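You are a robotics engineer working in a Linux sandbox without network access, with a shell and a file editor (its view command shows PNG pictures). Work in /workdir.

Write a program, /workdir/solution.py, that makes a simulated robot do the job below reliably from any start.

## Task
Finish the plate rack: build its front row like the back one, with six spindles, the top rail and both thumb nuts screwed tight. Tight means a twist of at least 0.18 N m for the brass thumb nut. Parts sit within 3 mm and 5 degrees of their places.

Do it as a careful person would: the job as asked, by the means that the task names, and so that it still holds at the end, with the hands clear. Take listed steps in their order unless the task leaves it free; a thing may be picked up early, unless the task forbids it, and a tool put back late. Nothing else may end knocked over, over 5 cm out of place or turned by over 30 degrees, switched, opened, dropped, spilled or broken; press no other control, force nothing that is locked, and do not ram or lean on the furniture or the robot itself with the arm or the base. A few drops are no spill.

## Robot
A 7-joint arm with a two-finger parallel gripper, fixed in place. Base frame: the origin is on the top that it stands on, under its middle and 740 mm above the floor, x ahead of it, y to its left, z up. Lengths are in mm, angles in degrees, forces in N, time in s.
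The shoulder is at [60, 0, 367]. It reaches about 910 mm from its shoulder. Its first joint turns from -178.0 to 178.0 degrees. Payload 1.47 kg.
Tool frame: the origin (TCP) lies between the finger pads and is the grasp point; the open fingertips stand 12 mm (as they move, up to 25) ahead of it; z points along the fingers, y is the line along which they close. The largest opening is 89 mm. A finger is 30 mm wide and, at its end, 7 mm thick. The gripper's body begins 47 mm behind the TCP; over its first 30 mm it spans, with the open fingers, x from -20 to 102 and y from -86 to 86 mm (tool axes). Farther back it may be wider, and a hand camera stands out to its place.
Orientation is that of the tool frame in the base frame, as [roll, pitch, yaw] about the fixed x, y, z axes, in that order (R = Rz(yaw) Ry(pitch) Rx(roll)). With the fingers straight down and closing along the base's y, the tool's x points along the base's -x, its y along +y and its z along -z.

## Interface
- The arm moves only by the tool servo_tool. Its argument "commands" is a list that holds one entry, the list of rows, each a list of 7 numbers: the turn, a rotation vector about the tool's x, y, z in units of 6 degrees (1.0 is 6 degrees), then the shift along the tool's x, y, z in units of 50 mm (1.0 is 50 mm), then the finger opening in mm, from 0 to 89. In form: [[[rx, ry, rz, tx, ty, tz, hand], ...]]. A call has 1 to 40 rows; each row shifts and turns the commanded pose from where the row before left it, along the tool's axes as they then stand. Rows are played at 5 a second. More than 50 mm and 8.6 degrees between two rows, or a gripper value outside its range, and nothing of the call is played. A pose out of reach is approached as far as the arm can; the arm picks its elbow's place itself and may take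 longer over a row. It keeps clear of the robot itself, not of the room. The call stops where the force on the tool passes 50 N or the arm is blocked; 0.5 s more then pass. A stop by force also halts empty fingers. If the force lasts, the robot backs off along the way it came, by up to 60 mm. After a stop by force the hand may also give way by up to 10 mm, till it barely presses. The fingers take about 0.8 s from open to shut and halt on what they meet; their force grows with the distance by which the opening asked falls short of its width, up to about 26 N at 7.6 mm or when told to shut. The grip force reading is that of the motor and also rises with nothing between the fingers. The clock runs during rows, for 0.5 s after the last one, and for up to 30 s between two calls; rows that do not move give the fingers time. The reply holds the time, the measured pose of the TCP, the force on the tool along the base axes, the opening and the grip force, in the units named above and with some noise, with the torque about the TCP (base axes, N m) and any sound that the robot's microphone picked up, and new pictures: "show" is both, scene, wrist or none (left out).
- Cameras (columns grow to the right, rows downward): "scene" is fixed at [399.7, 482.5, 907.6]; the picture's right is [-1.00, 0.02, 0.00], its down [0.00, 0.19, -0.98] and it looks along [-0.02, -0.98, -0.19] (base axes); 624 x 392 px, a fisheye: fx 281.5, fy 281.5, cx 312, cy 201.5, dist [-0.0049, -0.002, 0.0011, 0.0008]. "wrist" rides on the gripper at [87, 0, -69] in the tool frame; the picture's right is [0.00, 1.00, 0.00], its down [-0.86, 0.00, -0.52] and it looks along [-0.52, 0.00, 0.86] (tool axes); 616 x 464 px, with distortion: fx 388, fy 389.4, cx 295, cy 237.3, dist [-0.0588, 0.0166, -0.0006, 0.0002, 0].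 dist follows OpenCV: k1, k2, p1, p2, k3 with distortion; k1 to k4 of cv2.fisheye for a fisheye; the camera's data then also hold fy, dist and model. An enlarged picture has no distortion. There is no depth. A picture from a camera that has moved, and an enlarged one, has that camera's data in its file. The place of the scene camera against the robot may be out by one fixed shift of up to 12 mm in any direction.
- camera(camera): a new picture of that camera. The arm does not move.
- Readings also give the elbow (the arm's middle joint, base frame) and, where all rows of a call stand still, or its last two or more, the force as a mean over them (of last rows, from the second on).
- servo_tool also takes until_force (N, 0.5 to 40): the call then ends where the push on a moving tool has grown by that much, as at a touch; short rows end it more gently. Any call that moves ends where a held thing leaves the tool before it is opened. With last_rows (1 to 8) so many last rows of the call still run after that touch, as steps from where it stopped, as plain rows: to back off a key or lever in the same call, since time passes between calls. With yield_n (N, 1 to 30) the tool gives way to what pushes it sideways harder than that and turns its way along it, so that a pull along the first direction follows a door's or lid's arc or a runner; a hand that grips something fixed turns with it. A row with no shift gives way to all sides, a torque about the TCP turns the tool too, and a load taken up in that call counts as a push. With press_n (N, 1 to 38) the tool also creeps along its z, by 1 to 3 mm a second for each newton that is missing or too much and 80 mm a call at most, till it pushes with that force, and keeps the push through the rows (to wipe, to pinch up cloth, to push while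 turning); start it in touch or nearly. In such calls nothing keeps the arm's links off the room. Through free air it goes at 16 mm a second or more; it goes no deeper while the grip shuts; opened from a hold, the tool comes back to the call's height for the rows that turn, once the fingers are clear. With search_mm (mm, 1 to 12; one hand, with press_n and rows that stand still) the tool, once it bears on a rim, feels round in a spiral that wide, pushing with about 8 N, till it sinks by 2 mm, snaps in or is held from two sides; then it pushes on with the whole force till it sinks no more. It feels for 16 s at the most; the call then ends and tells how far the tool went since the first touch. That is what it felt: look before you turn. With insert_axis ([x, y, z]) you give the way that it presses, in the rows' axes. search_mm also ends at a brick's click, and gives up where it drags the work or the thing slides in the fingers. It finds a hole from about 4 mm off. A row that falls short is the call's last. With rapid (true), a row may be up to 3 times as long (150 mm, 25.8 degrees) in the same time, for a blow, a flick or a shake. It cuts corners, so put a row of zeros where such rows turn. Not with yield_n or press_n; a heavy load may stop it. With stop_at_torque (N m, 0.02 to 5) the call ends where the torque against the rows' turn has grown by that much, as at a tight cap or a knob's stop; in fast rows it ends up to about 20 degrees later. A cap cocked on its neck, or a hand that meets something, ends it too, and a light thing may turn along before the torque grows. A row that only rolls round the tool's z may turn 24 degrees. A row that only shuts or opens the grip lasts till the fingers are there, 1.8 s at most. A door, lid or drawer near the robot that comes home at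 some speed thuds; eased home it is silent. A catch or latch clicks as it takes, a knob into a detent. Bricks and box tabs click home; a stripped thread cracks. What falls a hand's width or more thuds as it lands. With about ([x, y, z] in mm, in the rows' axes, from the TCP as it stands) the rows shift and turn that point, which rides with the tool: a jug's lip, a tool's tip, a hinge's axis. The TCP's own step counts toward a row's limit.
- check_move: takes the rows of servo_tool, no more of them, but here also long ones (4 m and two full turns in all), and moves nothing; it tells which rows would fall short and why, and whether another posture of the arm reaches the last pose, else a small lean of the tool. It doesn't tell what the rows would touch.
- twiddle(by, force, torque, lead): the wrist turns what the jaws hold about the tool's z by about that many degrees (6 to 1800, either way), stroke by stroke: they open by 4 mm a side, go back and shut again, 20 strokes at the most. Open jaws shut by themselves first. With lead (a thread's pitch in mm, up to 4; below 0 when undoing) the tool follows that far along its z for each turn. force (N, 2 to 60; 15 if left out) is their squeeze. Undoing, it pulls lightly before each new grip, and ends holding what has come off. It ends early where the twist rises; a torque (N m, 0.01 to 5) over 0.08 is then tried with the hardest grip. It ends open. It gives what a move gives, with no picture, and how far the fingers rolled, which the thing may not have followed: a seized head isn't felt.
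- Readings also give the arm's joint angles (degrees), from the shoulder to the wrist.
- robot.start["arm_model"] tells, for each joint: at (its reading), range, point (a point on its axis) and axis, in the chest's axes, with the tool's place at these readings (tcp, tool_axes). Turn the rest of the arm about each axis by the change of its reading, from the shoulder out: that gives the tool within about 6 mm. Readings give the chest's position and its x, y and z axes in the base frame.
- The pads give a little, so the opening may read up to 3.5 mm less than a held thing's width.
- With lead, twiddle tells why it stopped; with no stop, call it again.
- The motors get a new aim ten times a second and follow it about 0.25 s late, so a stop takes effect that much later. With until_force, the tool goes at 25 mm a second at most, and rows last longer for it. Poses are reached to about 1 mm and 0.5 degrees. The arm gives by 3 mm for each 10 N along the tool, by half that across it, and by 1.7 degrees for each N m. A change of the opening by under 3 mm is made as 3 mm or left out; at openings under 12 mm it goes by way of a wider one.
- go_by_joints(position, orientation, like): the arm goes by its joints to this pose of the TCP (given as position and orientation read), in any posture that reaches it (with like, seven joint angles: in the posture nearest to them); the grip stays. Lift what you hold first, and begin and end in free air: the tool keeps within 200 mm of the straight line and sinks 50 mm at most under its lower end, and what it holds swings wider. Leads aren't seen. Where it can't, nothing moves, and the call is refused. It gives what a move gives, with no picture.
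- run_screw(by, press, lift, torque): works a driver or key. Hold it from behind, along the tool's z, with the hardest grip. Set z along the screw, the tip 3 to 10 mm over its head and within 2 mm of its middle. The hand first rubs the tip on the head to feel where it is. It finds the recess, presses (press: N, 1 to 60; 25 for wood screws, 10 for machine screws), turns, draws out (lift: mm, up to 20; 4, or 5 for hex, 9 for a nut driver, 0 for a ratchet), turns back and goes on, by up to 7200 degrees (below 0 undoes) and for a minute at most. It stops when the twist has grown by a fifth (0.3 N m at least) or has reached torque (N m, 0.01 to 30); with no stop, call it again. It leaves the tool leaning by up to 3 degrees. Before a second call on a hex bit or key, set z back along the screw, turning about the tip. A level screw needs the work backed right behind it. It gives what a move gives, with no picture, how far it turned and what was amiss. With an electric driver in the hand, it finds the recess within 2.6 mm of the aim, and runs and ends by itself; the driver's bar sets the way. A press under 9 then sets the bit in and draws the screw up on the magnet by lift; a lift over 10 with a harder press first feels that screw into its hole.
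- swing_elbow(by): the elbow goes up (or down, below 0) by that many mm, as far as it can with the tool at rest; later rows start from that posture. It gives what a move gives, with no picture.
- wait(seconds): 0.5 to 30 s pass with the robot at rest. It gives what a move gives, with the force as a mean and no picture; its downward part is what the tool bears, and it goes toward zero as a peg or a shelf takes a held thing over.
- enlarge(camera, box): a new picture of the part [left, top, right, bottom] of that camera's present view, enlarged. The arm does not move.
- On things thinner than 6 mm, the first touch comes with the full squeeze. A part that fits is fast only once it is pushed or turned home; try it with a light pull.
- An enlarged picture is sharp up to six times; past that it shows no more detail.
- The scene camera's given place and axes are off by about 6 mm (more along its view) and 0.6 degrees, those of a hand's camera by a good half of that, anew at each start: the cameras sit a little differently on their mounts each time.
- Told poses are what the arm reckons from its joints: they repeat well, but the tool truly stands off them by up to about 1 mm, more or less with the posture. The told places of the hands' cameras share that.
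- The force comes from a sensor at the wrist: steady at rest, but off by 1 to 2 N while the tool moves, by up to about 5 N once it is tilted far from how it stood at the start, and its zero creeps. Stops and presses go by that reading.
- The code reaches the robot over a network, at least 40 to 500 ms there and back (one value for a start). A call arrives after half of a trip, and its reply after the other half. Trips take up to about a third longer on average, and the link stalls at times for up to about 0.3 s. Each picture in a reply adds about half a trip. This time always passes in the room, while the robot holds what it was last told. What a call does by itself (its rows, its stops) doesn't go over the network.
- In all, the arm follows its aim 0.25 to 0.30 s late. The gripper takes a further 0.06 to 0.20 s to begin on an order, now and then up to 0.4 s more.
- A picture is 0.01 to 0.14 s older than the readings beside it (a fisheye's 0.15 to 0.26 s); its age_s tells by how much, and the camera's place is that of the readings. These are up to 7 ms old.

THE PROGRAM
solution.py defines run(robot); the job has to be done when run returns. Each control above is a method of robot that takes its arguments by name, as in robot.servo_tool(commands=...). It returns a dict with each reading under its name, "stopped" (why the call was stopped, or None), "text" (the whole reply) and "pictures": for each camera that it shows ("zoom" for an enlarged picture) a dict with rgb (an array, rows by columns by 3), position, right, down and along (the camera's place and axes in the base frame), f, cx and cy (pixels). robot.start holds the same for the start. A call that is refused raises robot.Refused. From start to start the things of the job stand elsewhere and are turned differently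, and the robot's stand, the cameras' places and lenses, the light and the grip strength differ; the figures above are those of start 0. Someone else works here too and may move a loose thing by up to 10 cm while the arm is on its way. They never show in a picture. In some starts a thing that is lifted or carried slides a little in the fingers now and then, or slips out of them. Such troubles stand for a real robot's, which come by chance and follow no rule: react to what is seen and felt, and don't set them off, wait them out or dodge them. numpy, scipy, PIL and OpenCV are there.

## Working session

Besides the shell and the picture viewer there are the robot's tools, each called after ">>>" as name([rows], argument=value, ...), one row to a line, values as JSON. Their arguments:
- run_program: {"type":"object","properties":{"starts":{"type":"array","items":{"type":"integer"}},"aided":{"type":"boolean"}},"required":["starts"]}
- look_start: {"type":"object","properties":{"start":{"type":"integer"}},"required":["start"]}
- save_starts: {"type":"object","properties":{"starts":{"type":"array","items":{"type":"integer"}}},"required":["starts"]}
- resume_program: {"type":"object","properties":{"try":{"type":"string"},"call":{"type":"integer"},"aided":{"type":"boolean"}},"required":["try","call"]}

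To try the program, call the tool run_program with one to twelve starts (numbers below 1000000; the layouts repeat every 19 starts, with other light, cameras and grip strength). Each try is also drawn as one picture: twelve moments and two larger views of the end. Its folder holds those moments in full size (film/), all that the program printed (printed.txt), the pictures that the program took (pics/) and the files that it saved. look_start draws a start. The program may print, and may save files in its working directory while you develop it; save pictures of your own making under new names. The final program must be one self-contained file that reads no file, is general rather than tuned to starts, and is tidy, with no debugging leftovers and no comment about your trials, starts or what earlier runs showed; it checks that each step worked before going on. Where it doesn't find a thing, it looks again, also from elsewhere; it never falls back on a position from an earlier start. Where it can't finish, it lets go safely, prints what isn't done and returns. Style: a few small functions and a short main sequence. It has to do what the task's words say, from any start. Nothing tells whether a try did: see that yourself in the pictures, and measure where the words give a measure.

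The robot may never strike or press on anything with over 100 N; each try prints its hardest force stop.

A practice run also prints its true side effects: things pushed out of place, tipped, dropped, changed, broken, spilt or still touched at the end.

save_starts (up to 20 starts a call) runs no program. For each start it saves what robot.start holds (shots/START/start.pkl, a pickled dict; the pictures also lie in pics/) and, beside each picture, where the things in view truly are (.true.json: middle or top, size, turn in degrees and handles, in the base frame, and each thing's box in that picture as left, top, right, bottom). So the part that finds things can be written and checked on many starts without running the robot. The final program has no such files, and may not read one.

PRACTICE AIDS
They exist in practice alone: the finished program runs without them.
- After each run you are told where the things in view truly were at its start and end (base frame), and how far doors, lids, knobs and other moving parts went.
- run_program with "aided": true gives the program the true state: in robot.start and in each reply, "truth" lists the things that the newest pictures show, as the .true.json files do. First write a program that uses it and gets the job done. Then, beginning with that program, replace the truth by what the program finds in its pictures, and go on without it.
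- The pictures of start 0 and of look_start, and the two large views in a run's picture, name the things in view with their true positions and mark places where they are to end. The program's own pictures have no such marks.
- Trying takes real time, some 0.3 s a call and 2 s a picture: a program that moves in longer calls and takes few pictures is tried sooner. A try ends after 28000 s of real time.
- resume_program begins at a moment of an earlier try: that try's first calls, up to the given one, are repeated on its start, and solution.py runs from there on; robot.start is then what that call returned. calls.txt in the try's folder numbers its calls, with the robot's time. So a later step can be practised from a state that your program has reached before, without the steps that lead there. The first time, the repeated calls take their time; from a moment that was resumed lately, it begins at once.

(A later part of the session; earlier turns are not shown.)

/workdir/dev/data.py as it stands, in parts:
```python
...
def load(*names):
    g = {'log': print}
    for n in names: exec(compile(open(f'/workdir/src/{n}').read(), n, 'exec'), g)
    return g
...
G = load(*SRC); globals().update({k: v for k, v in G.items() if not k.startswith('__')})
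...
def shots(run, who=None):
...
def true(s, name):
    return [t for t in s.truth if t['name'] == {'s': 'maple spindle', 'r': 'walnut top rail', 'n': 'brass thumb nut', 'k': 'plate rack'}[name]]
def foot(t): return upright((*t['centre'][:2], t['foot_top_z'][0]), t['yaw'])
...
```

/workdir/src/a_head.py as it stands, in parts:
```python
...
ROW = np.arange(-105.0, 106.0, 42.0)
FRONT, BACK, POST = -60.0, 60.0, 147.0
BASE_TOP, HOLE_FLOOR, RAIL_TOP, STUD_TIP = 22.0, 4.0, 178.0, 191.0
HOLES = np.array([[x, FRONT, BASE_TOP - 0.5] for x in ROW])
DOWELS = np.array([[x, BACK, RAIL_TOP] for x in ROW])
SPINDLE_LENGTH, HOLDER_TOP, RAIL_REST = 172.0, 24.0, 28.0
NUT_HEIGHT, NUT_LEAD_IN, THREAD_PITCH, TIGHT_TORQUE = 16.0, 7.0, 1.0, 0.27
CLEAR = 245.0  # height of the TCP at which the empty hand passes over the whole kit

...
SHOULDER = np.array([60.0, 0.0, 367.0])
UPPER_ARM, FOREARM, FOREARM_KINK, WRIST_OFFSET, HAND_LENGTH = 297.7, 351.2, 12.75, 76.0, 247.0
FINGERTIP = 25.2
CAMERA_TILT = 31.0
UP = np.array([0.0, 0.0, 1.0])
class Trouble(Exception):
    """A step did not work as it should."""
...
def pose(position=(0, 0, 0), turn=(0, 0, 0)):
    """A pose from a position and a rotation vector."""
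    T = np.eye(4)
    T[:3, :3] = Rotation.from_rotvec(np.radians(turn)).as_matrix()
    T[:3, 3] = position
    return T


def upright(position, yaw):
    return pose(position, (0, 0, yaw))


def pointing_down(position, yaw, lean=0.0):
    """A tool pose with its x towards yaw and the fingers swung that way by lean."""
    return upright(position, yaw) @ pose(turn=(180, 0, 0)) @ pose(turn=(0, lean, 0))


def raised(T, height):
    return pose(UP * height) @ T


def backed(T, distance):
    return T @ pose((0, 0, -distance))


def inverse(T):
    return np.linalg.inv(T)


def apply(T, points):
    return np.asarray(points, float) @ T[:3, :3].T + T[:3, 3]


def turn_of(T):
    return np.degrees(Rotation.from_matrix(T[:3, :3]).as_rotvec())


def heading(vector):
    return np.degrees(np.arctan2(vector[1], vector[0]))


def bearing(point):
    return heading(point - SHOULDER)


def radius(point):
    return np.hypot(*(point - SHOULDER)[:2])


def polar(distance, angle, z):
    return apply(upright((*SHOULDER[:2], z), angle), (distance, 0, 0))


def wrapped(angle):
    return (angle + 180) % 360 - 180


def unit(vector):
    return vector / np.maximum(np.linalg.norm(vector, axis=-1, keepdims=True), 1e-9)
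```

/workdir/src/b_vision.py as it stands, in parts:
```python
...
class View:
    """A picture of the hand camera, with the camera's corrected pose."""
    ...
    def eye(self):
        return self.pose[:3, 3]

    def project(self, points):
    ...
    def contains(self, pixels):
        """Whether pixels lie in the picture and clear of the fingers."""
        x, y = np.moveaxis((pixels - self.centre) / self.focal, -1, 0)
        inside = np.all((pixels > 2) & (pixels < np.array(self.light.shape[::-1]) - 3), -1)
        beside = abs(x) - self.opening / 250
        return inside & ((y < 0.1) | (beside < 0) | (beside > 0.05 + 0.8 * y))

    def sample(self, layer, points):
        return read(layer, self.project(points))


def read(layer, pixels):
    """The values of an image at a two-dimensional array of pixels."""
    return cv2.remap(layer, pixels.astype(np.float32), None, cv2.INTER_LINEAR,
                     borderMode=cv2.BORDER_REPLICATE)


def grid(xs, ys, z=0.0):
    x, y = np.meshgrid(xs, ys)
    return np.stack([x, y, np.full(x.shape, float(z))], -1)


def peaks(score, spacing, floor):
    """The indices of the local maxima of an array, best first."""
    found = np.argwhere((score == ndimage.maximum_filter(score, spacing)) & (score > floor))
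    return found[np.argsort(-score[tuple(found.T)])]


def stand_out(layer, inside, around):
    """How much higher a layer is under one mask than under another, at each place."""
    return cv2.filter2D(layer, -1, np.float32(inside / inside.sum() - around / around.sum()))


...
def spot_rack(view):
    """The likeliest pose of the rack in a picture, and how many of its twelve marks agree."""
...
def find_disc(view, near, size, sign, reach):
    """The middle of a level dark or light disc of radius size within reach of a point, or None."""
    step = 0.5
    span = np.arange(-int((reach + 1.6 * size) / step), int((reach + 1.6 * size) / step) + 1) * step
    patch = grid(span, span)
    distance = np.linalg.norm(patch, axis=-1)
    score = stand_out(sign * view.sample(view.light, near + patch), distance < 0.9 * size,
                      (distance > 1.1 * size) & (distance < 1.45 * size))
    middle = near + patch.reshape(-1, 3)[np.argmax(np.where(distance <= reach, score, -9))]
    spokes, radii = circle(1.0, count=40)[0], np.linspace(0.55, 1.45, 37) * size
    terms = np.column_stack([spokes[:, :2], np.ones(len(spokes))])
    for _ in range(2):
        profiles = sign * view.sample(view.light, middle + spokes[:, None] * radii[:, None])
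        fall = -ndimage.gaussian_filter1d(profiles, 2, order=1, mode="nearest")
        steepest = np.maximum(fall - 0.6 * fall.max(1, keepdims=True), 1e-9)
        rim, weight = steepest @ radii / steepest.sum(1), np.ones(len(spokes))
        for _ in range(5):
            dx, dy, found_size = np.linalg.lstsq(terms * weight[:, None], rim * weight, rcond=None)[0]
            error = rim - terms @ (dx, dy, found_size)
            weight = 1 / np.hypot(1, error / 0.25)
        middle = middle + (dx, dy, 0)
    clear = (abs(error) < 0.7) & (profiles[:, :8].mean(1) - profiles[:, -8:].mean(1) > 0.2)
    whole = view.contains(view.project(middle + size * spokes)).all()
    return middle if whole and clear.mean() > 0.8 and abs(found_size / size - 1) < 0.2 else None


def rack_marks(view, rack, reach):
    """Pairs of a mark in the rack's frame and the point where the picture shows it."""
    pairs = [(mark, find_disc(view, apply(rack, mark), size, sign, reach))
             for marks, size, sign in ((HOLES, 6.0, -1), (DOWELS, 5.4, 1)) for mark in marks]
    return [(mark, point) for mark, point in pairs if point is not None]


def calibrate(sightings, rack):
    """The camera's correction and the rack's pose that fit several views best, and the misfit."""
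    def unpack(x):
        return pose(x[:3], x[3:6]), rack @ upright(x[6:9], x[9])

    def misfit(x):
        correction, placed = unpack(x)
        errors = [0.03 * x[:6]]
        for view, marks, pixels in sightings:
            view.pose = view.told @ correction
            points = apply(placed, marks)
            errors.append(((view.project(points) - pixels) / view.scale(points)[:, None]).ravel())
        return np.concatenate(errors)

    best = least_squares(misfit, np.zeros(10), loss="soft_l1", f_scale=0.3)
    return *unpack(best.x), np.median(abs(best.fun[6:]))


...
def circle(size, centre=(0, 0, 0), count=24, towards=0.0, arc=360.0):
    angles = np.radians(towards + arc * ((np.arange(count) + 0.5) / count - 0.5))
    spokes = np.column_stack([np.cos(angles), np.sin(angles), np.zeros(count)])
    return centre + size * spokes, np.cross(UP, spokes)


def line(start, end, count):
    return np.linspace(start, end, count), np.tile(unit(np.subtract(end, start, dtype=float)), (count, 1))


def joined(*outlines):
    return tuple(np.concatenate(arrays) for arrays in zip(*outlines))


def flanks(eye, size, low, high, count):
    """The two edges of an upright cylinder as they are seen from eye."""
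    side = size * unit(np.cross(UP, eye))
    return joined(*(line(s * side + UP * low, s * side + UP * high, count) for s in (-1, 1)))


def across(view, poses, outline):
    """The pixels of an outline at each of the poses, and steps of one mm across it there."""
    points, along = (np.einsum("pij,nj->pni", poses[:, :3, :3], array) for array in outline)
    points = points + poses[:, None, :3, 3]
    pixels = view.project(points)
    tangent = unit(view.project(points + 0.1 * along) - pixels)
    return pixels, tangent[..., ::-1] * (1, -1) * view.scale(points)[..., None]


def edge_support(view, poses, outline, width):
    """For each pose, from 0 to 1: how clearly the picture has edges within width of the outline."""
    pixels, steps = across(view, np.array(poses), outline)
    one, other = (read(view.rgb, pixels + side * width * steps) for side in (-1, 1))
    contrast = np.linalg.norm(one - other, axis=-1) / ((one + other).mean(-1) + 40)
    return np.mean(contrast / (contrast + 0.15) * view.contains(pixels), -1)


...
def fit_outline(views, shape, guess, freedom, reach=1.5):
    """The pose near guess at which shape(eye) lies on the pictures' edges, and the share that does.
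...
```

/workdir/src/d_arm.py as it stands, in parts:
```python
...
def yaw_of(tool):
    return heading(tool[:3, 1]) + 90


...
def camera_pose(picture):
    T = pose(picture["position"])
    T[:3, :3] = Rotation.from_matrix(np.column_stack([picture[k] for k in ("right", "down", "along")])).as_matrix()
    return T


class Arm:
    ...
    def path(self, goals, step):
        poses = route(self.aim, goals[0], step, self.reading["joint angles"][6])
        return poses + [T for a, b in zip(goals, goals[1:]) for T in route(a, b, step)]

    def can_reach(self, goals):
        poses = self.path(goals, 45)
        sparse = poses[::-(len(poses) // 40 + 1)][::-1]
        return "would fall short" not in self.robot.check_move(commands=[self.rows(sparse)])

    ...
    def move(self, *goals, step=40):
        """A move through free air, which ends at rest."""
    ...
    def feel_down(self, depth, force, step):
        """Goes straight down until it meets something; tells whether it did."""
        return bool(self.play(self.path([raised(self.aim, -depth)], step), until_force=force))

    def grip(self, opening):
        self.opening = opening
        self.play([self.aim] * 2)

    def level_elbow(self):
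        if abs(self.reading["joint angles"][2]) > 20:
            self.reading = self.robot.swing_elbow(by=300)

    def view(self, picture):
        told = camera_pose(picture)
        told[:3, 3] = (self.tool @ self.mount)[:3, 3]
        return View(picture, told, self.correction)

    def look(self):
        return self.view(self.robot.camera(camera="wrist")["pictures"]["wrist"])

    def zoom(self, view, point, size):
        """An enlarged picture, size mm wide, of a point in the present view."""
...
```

```bash
cd /workdir; cp -r src dev/src_v1; python - <<'E'
p='src/a_head.py'; s=open(p).read()
s=s.replace('''SPINDLE_LENGTH, HOLDER_TOP, RAIL_REST = 172.0, 24.0, 28.0
NUT_HEIGHT, NUT_LEAD_IN, THREAD_PITCH, TIGHT_TORQUE = 16.0, 7.0, 1.0, 0.27
''','''SPINDLE_LENGTH, RAIL_HEIGHT, NUT_HEIGHT = 172.0, 18.0, 16.0
TABLE, HOLDER_FLOOR, HOLDER_TOP, RAIL_REST = -14.0, 2.0, 24.0, 10.0
NUT_LEAD_IN, THREAD_PITCH, TIGHT_TORQUE = 7.0, 1.0, 0.27
''')
s=s.replace("return np.degrees(np.arctan2(vector[1], vector[0]))","return np.degrees(np.arctan2(vector[..., 1], vector[..., 0]))")
s+='''def dot(a, b):
    return np.sum(a * b, -1, keepdims=True)


def angle_about(axis, a, b):
    return np.degrees(np.arctan2(dot(np.cross(a, b), axis), dot(a, b)))[..., 0]


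def distance(a, b):
    return np.linalg.norm((a - b)[:3, 3])


def in_world(poses, points):
    """Points of a body at each of a stack of its poses."""
    return points @ np.swapaxes(poses[..., :3, :3], -1, -2) + poses[..., None, :3, 3]


'''
open(p,'w').write(s)
p='src/b_vision.py'; s=open(p).read()
s=s.replace('''    distance = np.linalg.norm(patch, axis=-1)
    score = stand_out(sign * view.sample(view.light, near + patch), distance < 0.9 * size,
                      (distance > 1.1 * size) & (distance < 1.45 * size))
    middle = near + patch.reshape(-1, 3)[np.argmax(np.where(distance <= reach, score, -9))]''','''    away = np.linalg.norm(patch, axis=-1)
    score = stand_out(sign * view.sample(view.light, near + patch), away < 0.9 * size,
                      (away > 1.1 * size) & (away < 1.45 * size))
    middle = near + patch.reshape(-1, 3)[np.argmax(np.where(away <= reach, score, -9))]''')
s=s.replace('''def rack_marks(view, rack, reach):
    """Pairs of a mark in the rack's frame and the point where the picture shows it."""
    pairs = [(mark, find_disc(view, apply(rack, mark), size, sign, reach))
             for marks, size, sign in ((HOLES, 6.0, -1), (DOWELS, 5.4, 1)) for mark in marks]
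    return [(mark, point) for mark, point in pairs if point is not None]


def calibrate(sightings, rack):
    """The camera's correction and the rack's pose that fit several views best, and the misfit."""
    def unpack(x):
        return pose(x[:3], x[3:6]), rack @ upright(x[6:9], x[9])

    def misfit(x):
        correction, placed = unpack(x)
        errors = [0.03 * x[:6]]
''','''def sighting(view, rack):
    """A view, the rack's marks that it shows near their places, and their pixels."""
    pairs = [(mark, find_disc(view, apply(rack, mark), size, sign, 8))
             for marks, size, sign in ((HOLES, 6.0, -1), (DOWELS, 5.4, 1)) for mark in marks]
    pairs = np.reshape([pair for pair in pairs if pair[1] is not None], (-1, 2, 3))
    return view, pairs[:, 0], view.project(pairs[:, 1])


def calibrate(sightings, correction, rack, freedom):
    """The camera's correction and the rack's pose that fit the sightings best, and the misfit.

    freedom is how far the camera and the rack's height may be off."""
    def unpack(x):
        return correction @ pose(x[:3], x[3:6]), rack @ upright((*x[7:9], x[6]), x[9])

    def misfit(x):
        correction, placed = unpack(x)
        errors = [x[:7] * (1, 1, 1, 1, 1, 1, 0.1) / freedom]
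''')
s=s.replace("np.median(abs(best.fun[6:]))","np.median(abs(best.fun[7:]))")
s=s.replace('''    points, along = (np.einsum("pij,nj->pni", poses[:, :3, :3], array) for array in outline)
    points = points + poses[:, None, :3, 3]
    pixels = view.project(points)
    tangent = unit(view.project(points + 0.1 * along) - pixels)
''','''    points = in_world(poses, outline[0])
    pixels = view.project(points)
    tangent = unit(view.project(in_world(poses, outline[0] + 0.1 * outline[1])) - pixels)
''')
s=s.replace('''def flanks(eye''','''def rectangle(length, width, z, counts):
    corners = np.array([(x * length / 2, y * width / 2, z) for x, y in ((-1, -1), (1, -1), (1, 1), (-1, 1))])
    return joined(*(line(a + 2 * unit(b - a), b - 2 * unit(b - a), count)
                    for a, b, count in zip(corners, np.roll(corners, -1, 0), 2 * counts)))


def flanks(eye''')
s+='''def refit(views, shape, guess, others, freedom, reach=2.0):
    """As fit_outline, but it also tries the likeliest of some other poses."""
    support = sum(edge_support(view, others, shape(apply(inverse(guess), view.eye)), 1.0) for view in views)
    starts = [(guess, 0.06)] + [(others[k], 0.0) for k in np.argsort(-support)[:4]]
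    fits = [(*fit_outline(views, shape, start, freedom, reach), bonus) for start, bonus in starts]
    return max(fits, key=lambda fit: fit[1] + fit[2])[:2]


'''
open(p,'w').write(s)

p='src/d_arm.py'; s=open(p).read()
s=s.replace('''    def view(self, picture):
        told = camera_pose(picture)
        told[:3, 3] = (self.tool @ self.mount)[:3, 3]
        return View(picture, told, self.correction)

    def look(self):
        return self.view(self.robot.camera(camera="wrist")["pictures"]["wrist"])
''','''    def view(self, picture, opening=np.inf):
        told = camera_pose(picture)
        told[:3, 3] = (self.tool @ self.mount)[:3, 3]
        return View(picture, told, self.correction, opening)

    def look(self):
        return self.view(self.robot.camera(camera="wrist")["pictures"]["wrist"], self.reading["opening"])
''')
open(p,'w').write(s)
E
cat > src/c_parts.py <<'E'
# ---------------------------------------------------------------- the kinds of part
# Each has its frame in the middle of its underside. masks(|x|, |y|) are the part and its
# surroundings seen from above, hue is what sets it off, grips are poses of the tool on it,
# and sink is how far it goes down into its place.

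class Holder:
    size, hue, contrast, turns = (35.0, 35.0, HOLDER_TOP), (0.5, 0, 0.5), 0.4, (0,)

    @staticmethod
    def masks(x, y):
        return (np.maximum(x, y) < 15) & (np.hypot(x, y) > 9), abs(np.maximum(x, y) - 24) < 4

    @staticmethod
    def outline(eye):
        return rectangle(*Holder.size, [7, 7])


class Spindle:
    name, size, opening, hover, sink = "spindle", (12.0, 12.0, SPINDLE_LENGTH), 30.0, 66.0, BASE_TOP - HOLE_FLOOR
    grips = [pointing_down((0, 0, SPINDLE_LENGTH - 18), 0, lean) for lean in (0, 12, -12, 24, -24)]
    symmetry = range(0, 360, 15)
    put_turns = [side + turn for side in (-90, 90) for turn in (-30, 30, -45, 45)]
    details = [((0, 0, 0), 70), ((0, 0, 162), 50)]

    @staticmethod
    def outline(eye):
        outlines = [flanks(eye, 6.0, 6, SPINDLE_LENGTH - 4, 30)]
        for z, outward in ((0, -1), (SPINDLE_LENGTH, 1)):
            beyond = (eye[2] - z) * outward
            if beyond > 0.15 * np.hypot(*eye[:2]):
                outlines.append(circle(4.4, (0, 0, z), 20))
            else:
                size, inset = (6.0, 2.5) if -beyond > 1.5 * np.hypot(*eye[:2]) else (4.4, 0.0)
                outlines.append(circle(size, (0, 0, z - outward * inset), 14, heading(eye), 140))
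        return joined(*outlines)


class Rail:
    name, size, opening, hover, sink = "top rail", (330.0, 28.0, RAIL_HEIGHT), 40.0, 80.0, STUD_TIP - RAIL_TOP + RAIL_HEIGHT
    hue, contrast, turns = (1, -2, 1), 0.08, range(-90, 90, 3)
    grips = [pointing_down((x, 0, 23 + abs(lean) / 8), 0, lean) for x in (0, -42, 42) for lean in (0, 12, -12, 24, -24, 36)]
    symmetry = put_turns = (0, 180)
    details = []

    @staticmethod
    def masks(x, y):
        return (x < 163) & (y < 12), (x < 180) & (y < 25) & ((x > 167) | (y > 17))

    @staticmethod
    def outline(eye):
        holes = [circle(size, (x, 0, RAIL_HEIGHT - depth), 12) for x in ROW for size, depth in ((6.4, 2), (8.4, 0))]
        return joined(rectangle(*Rail.size, [34, 6]), *holes)


class Nut:
    name, size, opening, hover, sink = "thumb nut", (25.0, 25.0, NUT_HEIGHT), 42.0, 60.0, NUT_LEAD_IN
    hue, contrast, turns = (0, 1, -1), 0.33, (0,)
    grips = [pointing_down(UP * (4 + 15 * np.sin(np.radians(abs(lean)))), 0, lean) @ pose((0, 0, -FINGERTIP))
             for lean in (0, 12, -12, 24, -24, 33)]
    symmetry = put_turns = range(0, 360, 15)
    details = [((0, 0, 12), 70)]

    @staticmethod
    def masks(x, y):
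        return abs(np.hypot(x, y) - 8) < 4, abs(np.hypot(x, y) - 18) < 4

    @staticmethod
    def outline(eye):
        near = 5.2 if np.hypot(*eye[:2]) > 12 else 15.2
        return joined(circle(3.3, (0, 0, NUT_HEIGHT), 16), circle(12.3, (0, 0, near), 10, heading(eye), 120),
                      circle(12.3, (0, 0, 15.2), 16, heading(-eye), 180))


# ---------------------------------------------------------------- finding parts that lie level

MAP = grid(*[np.arange(-270, 271, 1.5)] * 2)


def top_view(views, frame, hue):
    """A map of a hue on a level plane; the median of the views hides what stands higher."""
    pixels = [view.project(apply(frame, MAP)) for view in views]
    maps = np.ma.array([read(view.tint @ np.float32(hue), p) for view, p in zip(views, pixels)],
                       mask=[~view.contains(p) for view, p in zip(views, pixels)])
    merged = np.ma.median(maps, 0)
    return np.float32(merged.filled(np.ma.median(merged)))


def find_level(views, frame, kind):
    """The poses of the things of a kind that stand on the plane of a frame, clearest first."""
    layer, scores = top_view(views, raised(frame, kind.size[2]), kind.hue), []
    for turn in kind.turns:
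        inside, around = kind.masks(*np.moveaxis(abs(apply(upright((0, 0, 0), -turn), MAP)), -1, 0)[:2])
        window = ndimage.find_objects(np.uint8(around))[0]
        scores.append(stand_out(layer, inside[window], around[window]))
    fits = [(*fit_outline(views, kind.outline, frame @ upright(MAP[i, j], kind.turns[k]), (3, 3, 1, 0.1, 0.1, 3), 3),
             scores[k][i, j]) for k, i, j in peaks(np.array(scores), (99, 15, 15), kind.contrast)[:12]]
    log('level', kind.__name__, [(round(float(s), 2), round(float(c), 2)) for _, s, c in fits[:5]])
    return [T for T, support, contrast in sorted(fits, key=lambda fit: -fit[1] * fit[2]) if support > 0.5]


E
cat > src/e_plan.py <<'E'
# ---------------------------------------------------------------- what is in the way

def box(frame, size):
    """The middle and the half size of a box that stands on a frame."""
    return frame @ pose(UP * size[2] / 2), np.array(size) / 2


class Kit:
    """What is known of the kit. Fitted parts are in the rack's frame, all else in the base frame."""

    def __init__(self, rack):
        self.rack, self.board, self.holders, self.loose = rack, rack, [], []
        self.fitted = [(Spindle, pose((x, BACK, HOLE_FLOOR))) for x in ROW]
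        self.fitted += [(Rail, pose((0, BACK, RAIL_TOP - RAIL_HEIGHT)))]
        self.fitted += [(Nut, pose((x, BACK, RAIL_TOP))) for x in (-POST, POST)]

    def parts(self, kind):
        return [T for k, T in self.loose if k is kind]

    def forget(self, part):
        self.loose = [(kind, T) for kind, T in self.loose if T is not part]

    def boxes(self):
        rack = [((0, 0, 0), (340, 170, BASE_TOP))]
        rack += [((x, y, 0), size) for x in (-POST, POST) for y in (FRONT, BACK)
                 for size in ((22, 22, RAIL_TOP - RAIL_HEIGHT), (6, 6, STUD_TIP))]
        board = [((0, 0, TABLE - 99), (3000, 3000, 99)), ((0, -35, TABLE), (600, 320, -TABLE))]
        board += [((x, -35, 0), (8, 320, 12)) for x in (-297, 297)]
        board += [((x, -155, 0), (10, 48, RAIL_REST)) for x in (-84, 84)]
        return ([box(self.rack @ pose(place), size) for place, size in rack]
                + [box(self.board @ pose(place), size) for place, size in board]
                + [box(self.rack @ T, kind.size) for kind, T in self.fitted]
                + [box(T, kind.size) for kind, T in self.loose + [(Holder, T) for T in self.holders]])


def hand_balls(opening):
    """The hand as balls: x, y, z, radius, and the room that each should have."""
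    fingers = [(x * (16 - r), side * (opening / 2 + r), z, r, 3) for side in (-1, 1) for x in (-1, -0.3, 0.3, 1)
               for z, r in ((21.7, 3.5), (14, 3.5), (2, 6.5), (-10, 6.5), (-22, 6.5))]
    body = ([(0, side * (opening / 2 + y), z, 14) for side in (-1, 1) for y in (12, 37) for z in (-50, -68, -85)]
            + [(0, y, z, 32) for y in (-22, 22) for z in (-77, -100, -130)]
            + [(x, 0, z, 21) for x in (50, 87) for z in (-78, -92)]
            + [(-42, 0, z, 18) for z in (-95, -120)] + [(0, 0, z, 48) for z in (-170, -210, -247)])
    return np.array(fingers + [(*ball, 20) for ball in body])


def crowding(centres, radii, room, boxes):
    """A cost for each set of balls: 0 with room to spare, 10 where one touches a box."""
    worst = 0.0
    for middle, half in boxes:
        outside = np.maximum(abs((centres - middle[:3, 3]) @ middle[:3, :3]) - half, 0)
        gaps = np.sqrt(dot(outside, outside))[..., 0] - radii
        worst = np.maximum(worst, np.max(1 - gaps / room, -1))
    return 10 * worst ** 4


# ---------------------------------------------------------------- choosing poses

def posture(tools):
    """The wrist, the elbow and the last three joint angles at tool poses, with the elbow up."""
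    fingers = tools[..., :3, 2]
    hub, forearm = tools[..., :3, 3] - HAND_LENGTH * fingers, unit((tools[..., :3, 3] - SHOULDER) * (1, 1, 0))
    for _ in range(4):
        wrist = hub - WRIST_OFFSET * unit(forearm - fingers * dot(forearm, fingers))
        reach = wrist - SHOULDER
        out, span = unit(reach * (1, 1, 0)), np.sqrt(dot(reach, reach))
        corner = np.arccos(np.clip((FOREARM ** 2 + span ** 2 - UPPER_ARM ** 2) / (2 * FOREARM * span), -1, 1))
        slope = np.arctan2(reach[..., 2:], dot(reach, out)) - corner
        direct, forearm = (out * np.cos(a) + UP * np.sin(a) for a in (slope, slope - np.radians(FOREARM_KINK)))
    hinge = unit(np.cross(forearm, fingers))
    angles = (angle_about(forearm, np.cross(UP, out), hinge), angle_about(hinge, forearm, fingers),
              angle_about(fingers, hinge, -tools[..., :3, 1]))
    return wrist, wrist - FOREARM * direct, angles


def stretch(tools):
    """The wrist's distance from the shoulder, and how much of that is towards the TCP."""
    reach = posture(tools)[0] - SHOULDER
    return np.linalg.norm(reach, axis=-1), dot(reach, unit((tools[..., :3, 3] - SHOULDER) * (1, 1, 0)))[..., 0]


def within_reach(tool):
    """The pose, shifted towards the robot or away from it as far as the arm's reach asks."""
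    for _ in range(5):
        span, ahead = stretch(tool)
        shift = max(np.clip(span, 200, 630) - span, 40 - ahead)
        tool = pose(shift * unit((tool[:3, 3] - SHOULDER) * (1, 1, 0))) @ tool
    return tool


def strain(tools):
    """A cost that grows near the limits of the arm."""
    (span, ahead), (roll, bend, twist) = stretch(tools), posture(tools)[2]
    limits = [(span - 605) / 25, (230 - span) / 45, (50 - ahead) / 25, (35 - bend) / 18, (bend - 145) / 18,
              (abs(roll) - 110) / 30, (abs(twist) - 110) / 30]
    return np.sum(np.maximum(limits, 0) ** 4, 0) + 0.2 * (twist / 100) ** 2


def awkwardness(tools, kit, opening):
    """The strain, and a cost for an arm that comes near the kit or low down beside the board."""
    wrist, elbow, _ = posture(tools)
    balls = np.vstack([hand_balls(opening), [(0, 0, 0, 50, 20)] * 8])
    centres = in_world(tools, balls[:, :3])
    centres[..., -8:, :] = np.linspace(wrist, elbow, 8, axis=-2)
    local = apply(inverse(kit.board), centres)
    beyond = np.linalg.norm(np.maximum(abs(local[..., :2] - (0, -35)) - (300, 160), 0), axis=-1) + balls[:, 3] / 2
    exposed = np.max(np.minimum(beyond, 200 - local[..., 2] + balls[:, 3]), -1)
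    return strain(tools) + crowding(centres, *balls[:, 3:].T, kit.boxes()) + (np.maximum(exposed, 0) / 90) ** 4


def viewpoint(arm, target, away, twist=0.0, slant=0.0):
    """An easy tool pose from which the camera looks down at a point, about slant off the vertical."""
    options = []
    for extra in range(-32, 33, 8):
        tool = pointing_down((0, 0, 0), bearing(target) - twist, CAMERA_TILT + slant + extra)
        camera = tool @ arm.mount
        wanted = pose(target - away * camera[:3, 2] - camera[:3, 3]) @ tool
        tool = within_reach(wanted)
        options.append((strain(tool) + (extra / 24) ** 2 + (distance(tool, wanted) / 60) ** 2, tool))
    return min(options, key=lambda option: option[0])[1]


def turned(T, turns):
    return np.array([T @ upright((0, 0, 0), turn) for turn in turns])


def overhead(kit, tool):
    """A pose behind the tool, high enough to pass over the kit."""
    return within_reach(backed(tool, min(tool[2, 3] - kit.rack[2, 3] - CLEAR, 0) / tool[2, 2]))


def choose_grasp(arm, kit, kind, part, goal):
    """The reachable grasp with the most room and a clear sight of the part, that also suits its goal."""
    grips = np.array(kind.grips)
    grasps = turned(part, kind.symmetry)[:, None] @ grips
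    hovers = raised(grasps, kind.hover)
    later = awkwardness(raised(turned(goal, kind.put_turns)[:, None] @ grips, 20), kit, kind.opening).min(0)
    sight = np.linspace((hovers @ arm.mount)[..., :3, 3], apply(part, (0, 0, kind.size[2])), 16, axis=-2)
    cost = (awkwardness(grasps, kit, kind.opening) + awkwardness(hovers, kit, kind.opening) + later
            + crowding(sight[..., :-2, :], 0, 10, kit.boxes()) / 3 + 3 * (1 + grips[:, 2, 2]) + (grips[:, 0, 3] / 60) ** 2)
    for k in np.argsort(cost.ravel())[:12]:
        grasp, hover = grasps.reshape(-1, 4, 4)[k], hovers.reshape(-1, 4, 4)[k]
        log('option', kind.name, round(cost.ravel()[k], 2), 'r', radius(grasp[:3, 3]).round(), 'lean', np.degrees(np.arcsin(grasp[2, 0])).round(), 'x', apply(inverse(part), grasp[:3, 3])[0].round(), 'span', stretch(grasp)[0].round(), np.round(posture(grasp)[2]))
        if cost.ravel()[k] < 25 and arm.can_reach([overhead(kit, hover), hover, grasp]):
            return grasp
    raise Trouble(f"the {kind.name} is out of reach")


def choose_put(arm, kit, kind, held, goal):
    """The goal, turned so that the hand has the most room there."""
    goals = turned(goal, kind.put_turns)
    tools = raised(goals @ inverse(held), 20)
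    swing = abs(posture(tools)[2][2] - arm.reading["joint angles"][6])
    return goals[np.argmin(awkwardness(tools, kit, kind.size[1]) + swing / 1000)]


def spindle_route(arm, kit, held, end):
    """Tool poses that carry an upright spindle to a pose: round the posts if the way is free, else over them."""
    start = arm.aim
    (x0, y0, _), (x1, y1, _) = (apply(inverse(kit.rack), (T @ held)[:3, 3]) for T in (start, end))
    balls = np.array([(*apply(held, UP * z), 6, 8) for z in np.linspace(6, SPINDLE_LENGTH - 6, 14)])

    def passing(x, y):
        return pose((apply(kit.rack, (x, y, 0)) - (end @ held)[:3, 3]) * (1, 1, 0)) @ end

    for lane in (FRONT - 48, 0):
        goals = [passing(np.clip(x0, -195, 195), lane), passing(x1, lane), end]
        tools = np.array(arm.path(goals, 8))
        if max(crowding(in_world(tools, balls[:, :3]), 6, 8, kit.boxes()) + awkwardness(tools, kit, 12)) < 6:
            return goals
    rise = [kit.rack[2, 3] + RAIL_TOP + NUT_HEIGHT + 14 - (T @ held)[2, 3] for T in (start, end)]
    log('HIGH ROUTE')
    return [raised(start, rise[0]), within_reach(raised(end, rise[1])), raised(end, rise[1] / 2), end]


E
cat > src/f_steps.py <<'E'
# ---------------------------------------------------------------- looking round

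def look_from(arm, tool):
    arm.move(tool)
    arm.level_elbow()
    return arm.look()


def survey(arm, centre, away=380):
    """Three views of the surroundings of a point."""
    around = upright(centre, bearing(centre))
    return [look_from(arm, viewpoint(arm, apply(around, (x, y, 0)), away)) for x, y in ((-70, 0), (40, -85), (40, 85))]


def scan_for_rack(arm):
    arm.move(within_reach(raised(arm.aim, max(0, 500 - arm.aim[2, 3]))))
    start = np.clip(bearing(arm.aim[:3, 3]), -40, 40)
    for angle in start + np.array([0, -45, 45, -90, 90, 120, -120, 20, -20]):
        target = polar(480, angle, 60)
        for _ in range(3):
            rack, score = spot_rack(look_from(arm, viewpoint(arm, target, 560)))
            if score >= 10:
                return rack
            if score < 5 or not 200 < radius(rack[:3, 3]) < 800:
                break
            target = np.append(rack[:2, 3], 60)
    raise Trouble("the rack was not found")


def locate_rack(arm):
    """Finds the rack, and calibrates the camera on it from five sides."""
    rack, sightings = scan_for_rack(arm), []
    for twist, slant in ((-100, 0), (-90, -20), (0, 0), (90, -20), (100, 0)):
        view = look_from(arm, viewpoint(arm, apply(rack, (0, -15, 100)), 340, twist, slant))
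        seen, score = spot_rack(view)
        sightings += [sighting(view, seen)] if score >= 5 else []
    if sum(len(marks) >= 6 for _, marks, _ in sightings) < 3:
        raise Trouble("the rack was not seen clearly")
    correction, rack, misfit = calibrate(sightings, arm.correction, rack, 30)
    log('calib', [len(s[1]) for s in sightings], round(misfit, 2), correction[:3, 3], turn_of(correction))
    if misfit > 0.6:
        raise Trouble("the views of the rack disagree")
    arm.correction = correction
    return Kit(rack)


def recheck_rack(arm, kit):
    """Measures the rack's place again, in case it has been shifted."""
    for twist in (0, -60, 60):
        view = look_from(arm, viewpoint(arm, apply(kit.rack, (0, 0, RAIL_TOP)), 300, twist))
        seen, score = spot_rack(view)
        for rack in [kit.rack] + ([seen] if score >= 5 else []):
            if heading(rack[:3, 0] @ kit.rack[:3, :3]) ** 2 > 90 ** 2:
                rack = rack @ upright((0, 2 * BACK, 0), 180)
            marks = sighting(view, raised(rack, kit.rack[2, 3] - rack[2, 3]))
            if len(marks[1]) >= 6:
                _, rack, misfit = calibrate([marks], arm.correction, kit.rack, 0.001)
                log('recheck', len(marks[1]), round(misfit, 2), (inverse(kit.rack) @ rack)[:3, 3], turn_of(inverse(kit.rack) @ rack))
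                if misfit < 0.8:
                    kit.rack = rack
                    return view
    raise Trouble("the rack was not found again")


def is_empty(views, holder):
    return any(find_disc(view, apply(holder, UP * HOLDER_TOP), 7.0, -1, 3) is not None for view in views)


def take_stock(arm, kit):
    """Finds the holders, the spindles in them, the rail and the nuts."""
    holders, loose, all_views = [], [], []
    for side in (-1, 1):
        middle = kit.rack @ pose((side * 220, -40, 0))
        views = survey(arm, apply(middle, UP * 60))
        found = [T for T in find_level(views, middle, Holder) if np.all(abs(apply(inverse(middle), T[:3, 3])[:2]) < (65, 150))]
        holders += found[:3]
        loose += [(Spindle, raised(T, HOLDER_FLOOR)) for T in found[:3] if not is_empty(views, T)]
        loose += [(Nut, T) for T in find_level(views, middle, Nut)[:1]]
        all_views += views
    loose += [(Rail, T) for T in find_level(all_views, kit.rack @ pose((0, -100, RAIL_REST)), Rail)[:1]]
    log('stock', len(holders), [(k.name[:3], *apply(inverse(kit.rack), T[:3, 3]).round().tolist()) for k, T in loose])
    if len(holders) < 6:
        raise Trouble("the spindles' holders were not found")
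    left, right = np.reshape([T[:3, 3] for T in holders], (2, 3, 3)).mean(1)
    kit.board = upright((*(left + right)[:2] / 2, kit.rack[2, 3]), heading(right - left)) @ pose((0, 5, 0))
    kit.holders, kit.loose = holders, loose


# ---------------------------------------------------------------- taking and placing

SHIFTS = [pose(p) for p in grid(*[np.arange(-9, 10, 1.5)] * 2).reshape(-1, 3)]
SLIDES = np.array([pose((x, 0, z), (0, turn, 0)) for x in np.arange(-6, 7, 1.5) for z in np.arange(-3, 22, 1.5)
                   for turn in np.arange(-6, 6.1, 0.5)])


def rise(arm, kit):
    arm.move(raised(arm.aim, max(0, kit.rack[2, 3] + CLEAR - arm.aim[2, 3])))


def take(arm, kit, kind, part, goal):
    """Measures a loose part from close by and grips it; returns its pose in the tool's frame."""
    kit.forget(part)
    grasp = choose_grasp(arm, kit, kind, part, goal)
    part = part @ upright((0, 0, 0), yaw_of(grasp) - heading(part[:3, 0]))
    hover = raised(grasp, kind.hover)
    arm.opening = kind.opening
    arm.move(overhead(kit, hover))
    arm.level_elbow()
    arm.move(hover)
    seen, support = refit([arm.look()], kind.outline, part, part @ SHIFTS, (3, 3, 0.3, 0.2, 0.2, 1), 2.5)
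    log('hover', kind.name, round(support, 2), (inverse(part) @ seen)[:3, 3])
    if support < 0.48:
        raise Trouble(f"the {kind.name} is not where it was")
    grasp = seen @ inverse(part) @ grasp
    arm.place(raised(grasp, kind.hover - 15))
    if arm.feel_down(arm.tool[2, 3] - grasp[2, 3], 8, 5):
        raise Trouble(f"the fingers met something on their way to the {kind.name}")
    arm.grip(0)
    if abs(arm.reading["opening"] - kind.size[1]) > 3.5:
        raise Trouble(f"the fingers missed the {kind.name}")
    held = inverse(arm.tool) @ seen
    return pose((0, -apply(held, (0, 0, kind.size[2]))[1], 0)) @ held


def measure_held(arm, kind, held):
    """A view, and the pose that it shows of the part in the fingers."""
    view, guess = arm.look(), arm.tool @ held
    views = [arm.zoom(view, apply(guess, point), size) for point, size in kind.details] or [view]
    seen, support = refit(views, kind.outline, guess, arm.tool @ SLIDES @ held, (2, 1, 2, 0.4, 1, 0.2))
    log('held', kind.name, round(support, 2), (inverse(guess) @ seen)[:3, 3], turn_of(inverse(guess) @ seen), truth_off(kind, seen))
    return view, inverse(arm.tool) @ seen if support > 0.45 else held


def lower_into(arm, kind, held, goal):
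    """Lowers the held part straight onto its goal; tells whether it went all the way."""
    arm.place(raised(goal, kind.sink + 5) @ inverse(held))
    arm.feel_down(kind.sink + 11, 10 if kind is Rail else 5, 1.3)
    short = (arm.tool @ held)[2, 3] - goal[2, 3]
    log('lowered', kind.name, round(short, 1), arm.reading['ft_force'])
    return short < 3.5


PROBES = [(0, 0), (0, 0), (2, 0), (-2, 0), (0, 2), (0, -2), (4, 0), (-4, 0)]


def seat(arm, kit, kind, held, goal, stand_off):
    """Brings a held part into its place from a pose nearby, trying round it if it meets a rim."""
    for probe in PROBES:
        view, held = measure_held(arm, kind, held)
        hole = find_disc(view, apply(goal, UP * (kind.sink - 0.5)), 6.0, -1, 5) if kind is Spindle else None
        if hole is not None:
            goal = pose((hole - goal[:3, 3]) * (1, 1, 0)) @ goal
        if lower_into(arm, kind, held, goal @ pose((*probe, 0))):
            return held
        arm.move(raised(arm.aim, 12), goal @ stand_off @ inverse(held), step=12)
    raise Trouble(f"the {kind.name} does not go into its place")


def nearest_loose(kit, kind, goal):
    if not kit.parts(kind):
        raise Trouble(f"no loose {kind.name} is known")
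    return min(kit.parts(kind), key=lambda T: distance(T, goal))


def fit_spindle(arm, kit, x):
    place = pose((x, FRONT, HOLE_FLOOR))
    goal = kit.rack @ place
    held = take(arm, kit, Spindle, nearest_loose(kit, Spindle, kit.rack @ pose((np.sign(x) * 500, -200, 0))), goal)
    goal, stand_off = choose_put(arm, kit, Spindle, held, goal), pose((-14, 0, 32))
    arm.move(raised(arm.aim, 34), step=10)
    arm.move(*spindle_route(arm, kit, held, goal @ stand_off @ inverse(held)), step=12)
    seat(arm, kit, Spindle, held, goal, stand_off)
    arm.grip(26)
    kit.fitted.append((Spindle, place))
    rise(arm, kit)


def put_on_top(arm, kit, kind, goal):
    """Takes the rail or a nut up and over the rack and seats it; returns its pose."""
    held = take(arm, kit, kind, nearest_loose(kit, kind, goal), goal)
    goal, stand_off = choose_put(arm, kit, kind, held, goal), pose(UP * (kind.sink + 22))
    arm.move(raised(arm.aim, kind.hover), step=12)
    arm.move(overhead(kit, arm.aim), goal @ stand_off @ inverse(held), step=25)
    held = seat(arm, kit, kind, held, goal, stand_off)
    arm.grip(kind.opening)
    return arm.tool @ held


def fit_rail(arm, kit):
    recheck_rack(arm, kit)
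    place = pose((0, FRONT, RAIL_TOP - RAIL_HEIGHT))
    put_on_top(arm, kit, Rail, kit.rack @ place)
    kit.fitted.append((Rail, place))
    rise(arm, kit)


def screw_down(arm, kit, x):
    tools = turned(pointing_down(apply(kit.rack, (x, FRONT, STUD_TIP - NUT_LEAD_IN + 4 + FINGERTIP + 4)), 0), Nut.symmetry)
    tool = tools[np.argmin(awkwardness(tools, kit, Nut.opening) + (posture(tools)[2][2] / 60) ** 2)]
    arm.move(raised(arm.aim, 30), raised(tool, 26))
    arm.place(raised(tool, -4))
    for _ in range(8):
        arm.reading = arm.robot.twiddle(by=1800, lead=THREAD_PITCH, torque=TIGHT_TORQUE)
        arm.aim = arm.tool
        if arm.reading["stopped"]:
            break
    rise(arm, kit)


def fit_nut(arm, kit, x):
    recheck_rack(arm, kit)
    put_on_top(arm, kit, Nut, kit.rack @ pose((x, FRONT, STUD_TIP - NUT_LEAD_IN)))
    screw_down(arm, kit, x)
    place = pose((x, FRONT, RAIL_TOP))
    view = look_from(arm, viewpoint(arm, apply(kit.rack @ place, UP * 8), 190, 0, 30))
    seen, support = fit_outline([arm.zoom(view, apply(kit.rack @ place, UP * 10), 70)], Nut.outline, kit.rack @ place, (0.3, 0.3, 4, 0.1, 0.1, 0.1), 3)
    log('nut check', round(support, 2), (inverse(kit.rack @ place) @ seen)[:3, 3])
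    kit.fitted.append((Nut, place))


def run(robot):
    arm = Arm(robot)
    kit = locate_rack(arm)
    take_stock(arm, kit)
    for x in ROW[[2, 1, 0, 3, 4, 5]]:
        fit_spindle(arm, kit, x)
    fit_rail(arm, kit)
    for x in (-POST, POST):
        fit_nut(arm, kit, x)
    recheck_rack(arm, kit)
E
cat > dev/dbg.py <<'E'


# ================================================================ development wrapper
import pickle, traceback
np.set_printoptions(precision=1, suppress=True, linewidth=200)
LOG, CALLS, STATE = [], [], {'truth': [], 'n': 0, 't': 0}
NAMES = {'spindle': 'maple spindle', 'top rail': 'walnut top rail', 'thumb nut': 'brass thumb nut'}


def log(*a):
    LOG.append(f"[{STATE['n']} {STATE['t']:.0f}s] " + ' '.join(str(x) for x in a))


def truth_off(kind, T):
    c = apply(T, (0, 0, kind.size[2] / 2))
    ts = [t for t in STATE['truth'] if t['name'] == NAMES[kind.name]]
    if not ts: return ''
    t = min(ts, key=lambda t: np.linalg.norm(t['centre'] - c))
    return f"true-seen {t['centre'] - c} tilt {t['tilt']}"


class Spy:
    def __init__(s, robot):
        s.robot, s.start, s.Refused = robot, robot.start, robot.Refused
        s.note('start', {}, robot.start)

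    def note(s, name, k, r):
        if r.get('truth'):
            STATE['truth'] = r['truth']
        STATE['t'] = r.get('time_s', STATE['t'])
        import sys
        f, who = sys._getframe(2), []
        while f and f.f_code.co_name != 'run':
            who.append(f.f_code.co_name); f = f.f_back
        CALLS.append(dict(n=STATE['n'], name=name, who=who, args={a: b for a, b in k.items() if a != 'commands'},
                          r={a: b for a, b in r.items() if a != 'pictures'},
                          pics={c: {a: b for a, b in p.items() if a != 'rgb'} for c, p in r.get('pictures', {}).items()}))
        odd = {a: str(b)[:150] for a, b in r.items() if a == 'heard' or ('out of reach' in a and name != 'swing_elbow') or 'fall short' in a or 'rolled' in a or 'went since' in a}
        if odd or (r.get('stopped') and ('until_force' not in k or 'left' in r['stopped'])) or name == 'twiddle':
            log('  !', name, who[:3], (r.get('stopped') or '')[:90], odd, r.get('position'), r.get('opening'), r.get('joint angles') if 'reach' in str(odd) else '')

    def __getattr__(s, name):
        def call(**k):
            r = getattr(s.robot, name)(**k)
            STATE['n'] += 1
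            s.note(name, k, r)
            return r
        return call


_run, _Arm, _Kit = run, Arm, Kit


class Arm(_Arm):
    def __init__(s, robot):
        super().__init__(robot); STATE['arm'] = s


class Kit(_Kit):
    def __init__(s, rack):
        super().__init__(rack); STATE['kit'] = s


def odd_things():
    R = inverse(STATE['kit'].rack)
    return [(t['name'].split()[-1], apply(R, t['centre']).round().tolist(), round(wrapped(t['yaw'] + heading(R[:3, 0]))), t['tilt']) for t in STATE['truth'] if t['name'] in NAMES.values()
            and (t['tilt'] > 2 or 'spindle' not in t['name'] or min(abs(abs(apply(R, t['centre'])[0]) - 240), abs(apply(R, t['centre'])[1] + 60)) > 8)]


def drop_survey(arm, centre): return survey(arm, centre)


def run(robot):
    spy = Spy(robot)
    try:
        _run(spy)
    except Exception as e:
        log('EXC', traceback.format_exc()[-500:])
        print(LOG[-1].strip().split('\n')[-1][:150])
        if 'left the tool' in str(e):
            arm, kit = STATE['arm'], STATE['kit']
            log('at', apply(inverse(kit.rack), arm.tool[:3, 3]), odd_things())
            here = arm.tool[:3, 3]
            arm.opening = 89
            for _ in range(2):
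                arm.reading = spy.wait(seconds=1); arm.look(); log('then', odd_things())
            rise(arm, kit)
            drop_survey(arm, np.append(here[:2], kit.rack[2, 3] + 50)); log('AFTER', odd_things())
    open('log.txt', 'w').write('\n'.join(LOG) + '\n')
    kit = STATE.get('kit')
    pickle.dump(dict(calls=CALLS, correction=STATE['arm'].correction, mount=STATE['arm'].mount, extra=STATE.get('extra'),
                     kit=kit and dict(rack=kit.rack, board=kit.board, holders=kit.holders, loose=[(k.__name__, T) for k, T in kit.loose], fitted=[(k.__name__, T) for k, T in kit.fitted])), open('calls.pkl', 'wb'))
    print('end', STATE['n'], STATE['t'])
E
cat > dev/build.sh <<'E'
#!/bin/sh
cd /workdir; cat src/*.py "$@" dev/dbg.py > solution.py; python -m py_compile solution.py && wc -l solution.py
E
chmod +x dev/build.sh; dev/build.sh
cat > dev/t16.py <<'E'
import sys; sys.path.insert(0,'dev')
from data import *
class FakeArm: pass
for run in ('runs/017_start5','runs/017_start12'):
    S=shots(run,['end_survey']); rack=foot(true(S[0],'k')[0]); D=pickle.load(open(run+'/calls.pkl','rb'))
    it=iter([[s.load() for s in S[:3]],[s.load() for s in S[3:]]]); G['survey']=lambda arm,c: next(it)
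    kit=Kit(rack); arm=FakeArm(); arm.mount=D['mount']; arm.can_reach=lambda g: True
    t=time.time(); take_stock(arm,kit); print(time.time()-t, (inverse(rack)@kit.board)[:3,3])
    for kind,place in ((Spindle,(-21,-60,4)),(Rail,(0,-60,160)),(Nut,(147,-60,184))):
        t=time.time(); goal=rack@pose(place); p=nearest_loose(kit,kind,goal); kit.forget(p); g=choose_grasp(arm,kit,kind,p,goal); print(time.time()-t)
E
python dev/t16.py
```

```text
1103 solution.py
level Holder [(0.67, 0.69), (0.53, 0.66), (0.71, 0.66), (0.47, 0.46), (0.53, 0.46)]
level Nut [(0.9, 0.72)]
level Holder [(0.73, 0.7), (0.74, 0.67), (0.76, 0.67), (0.26, 0.51), (0.29, 0.49)]
level Nut [(0.87, 0.73)]
level Rail [(0.81, 0.18), (0.29, 0.16), (0.28, 0.16), (0.41, 0.12), (0.41, 0.12)]
stock 6 [('spi', -240.0, 65.0, 3.0), ('spi', -241.0, -74.0, 3.0), ('spi', -240.0, -4.0, 3.0), ('thu', -241.0, -149.0, 0.0), ('spi', 239.0, -75.0, 3.0), ('spi', 240.0, 64.0, 3.0), ('spi', 240.0, -6.0, 3.0), ('thu', 239.0, -151.0, 0.0), ('top', -1.0, -155.0, 9.0)]
1.988734245300293 [-0.21  0.08  0.  ]
option spindle 0.0 r 636.0 lean -0.0 x 0.0 span 562.0 [ 0. 55.  5.]
0.036690473556518555
option top rail 0.12 r 385.0 lean -12.0 x 0.0 span 363.0 [-11.  29. -16.]
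0.019791126251220703
option thumb nut 0.44 r 212.0 lean -24.0 x -10.0 span 231.0 [-45.  27.  -7.]
0.047095537185668945
level Holder [(0.15, 0.67), (0.85, 0.63), (0.8, 0.62), (0.8, 0.58), (0.18, 0.44)]
level Nut [(0.84, 0.71)]
level Holder [(0.29, 0.71), (0.18, 0.68), (0.81, 0.64), (0.71, 0.63), (0.73, 0.61)]
level Nut [(0.89, 0.74), (0.23, 0.36)]
level Rail [(0.88, 0.2), (0.34, 0.17), (0.66, 0.16), (0.33, 0.15), (0.44, 0.13)]
stock 6 [('spi', -240.0, -75.0, 3.0), ('spi', -241.0, -5.0, 3.0), ('spi', -241.0, 64.0, 4.0), ('thu', -257.0, -142.0, 1.0), ('spi', 239.0, -5.0, 3.0), ('spi', 239.0, 65.0, 3.0), ('spi', 239.0, -74.0, 3.0), ('thu', 240.0, -149.0, 1.0), ('top', -1.0, -155.0, 10.0)]
1.8463828563690186 [-0.77  0.16  0.  ]
option spindle 0.01 r 605.0 lean 0.0 x -0.0 span 556.0 [-0. 67.  3.]
0.035645246505737305
option top rail 0.47 r 681.0 lean -0.0 x -0.0 span 607.0 [ -0.  63. -80.]
0.019197702407836914
option thumb nut 2.8 r 748.0 lean 33.0 x -14.0 span 628.0 [ 37.  60. -90.]
0.04695606231689453
```

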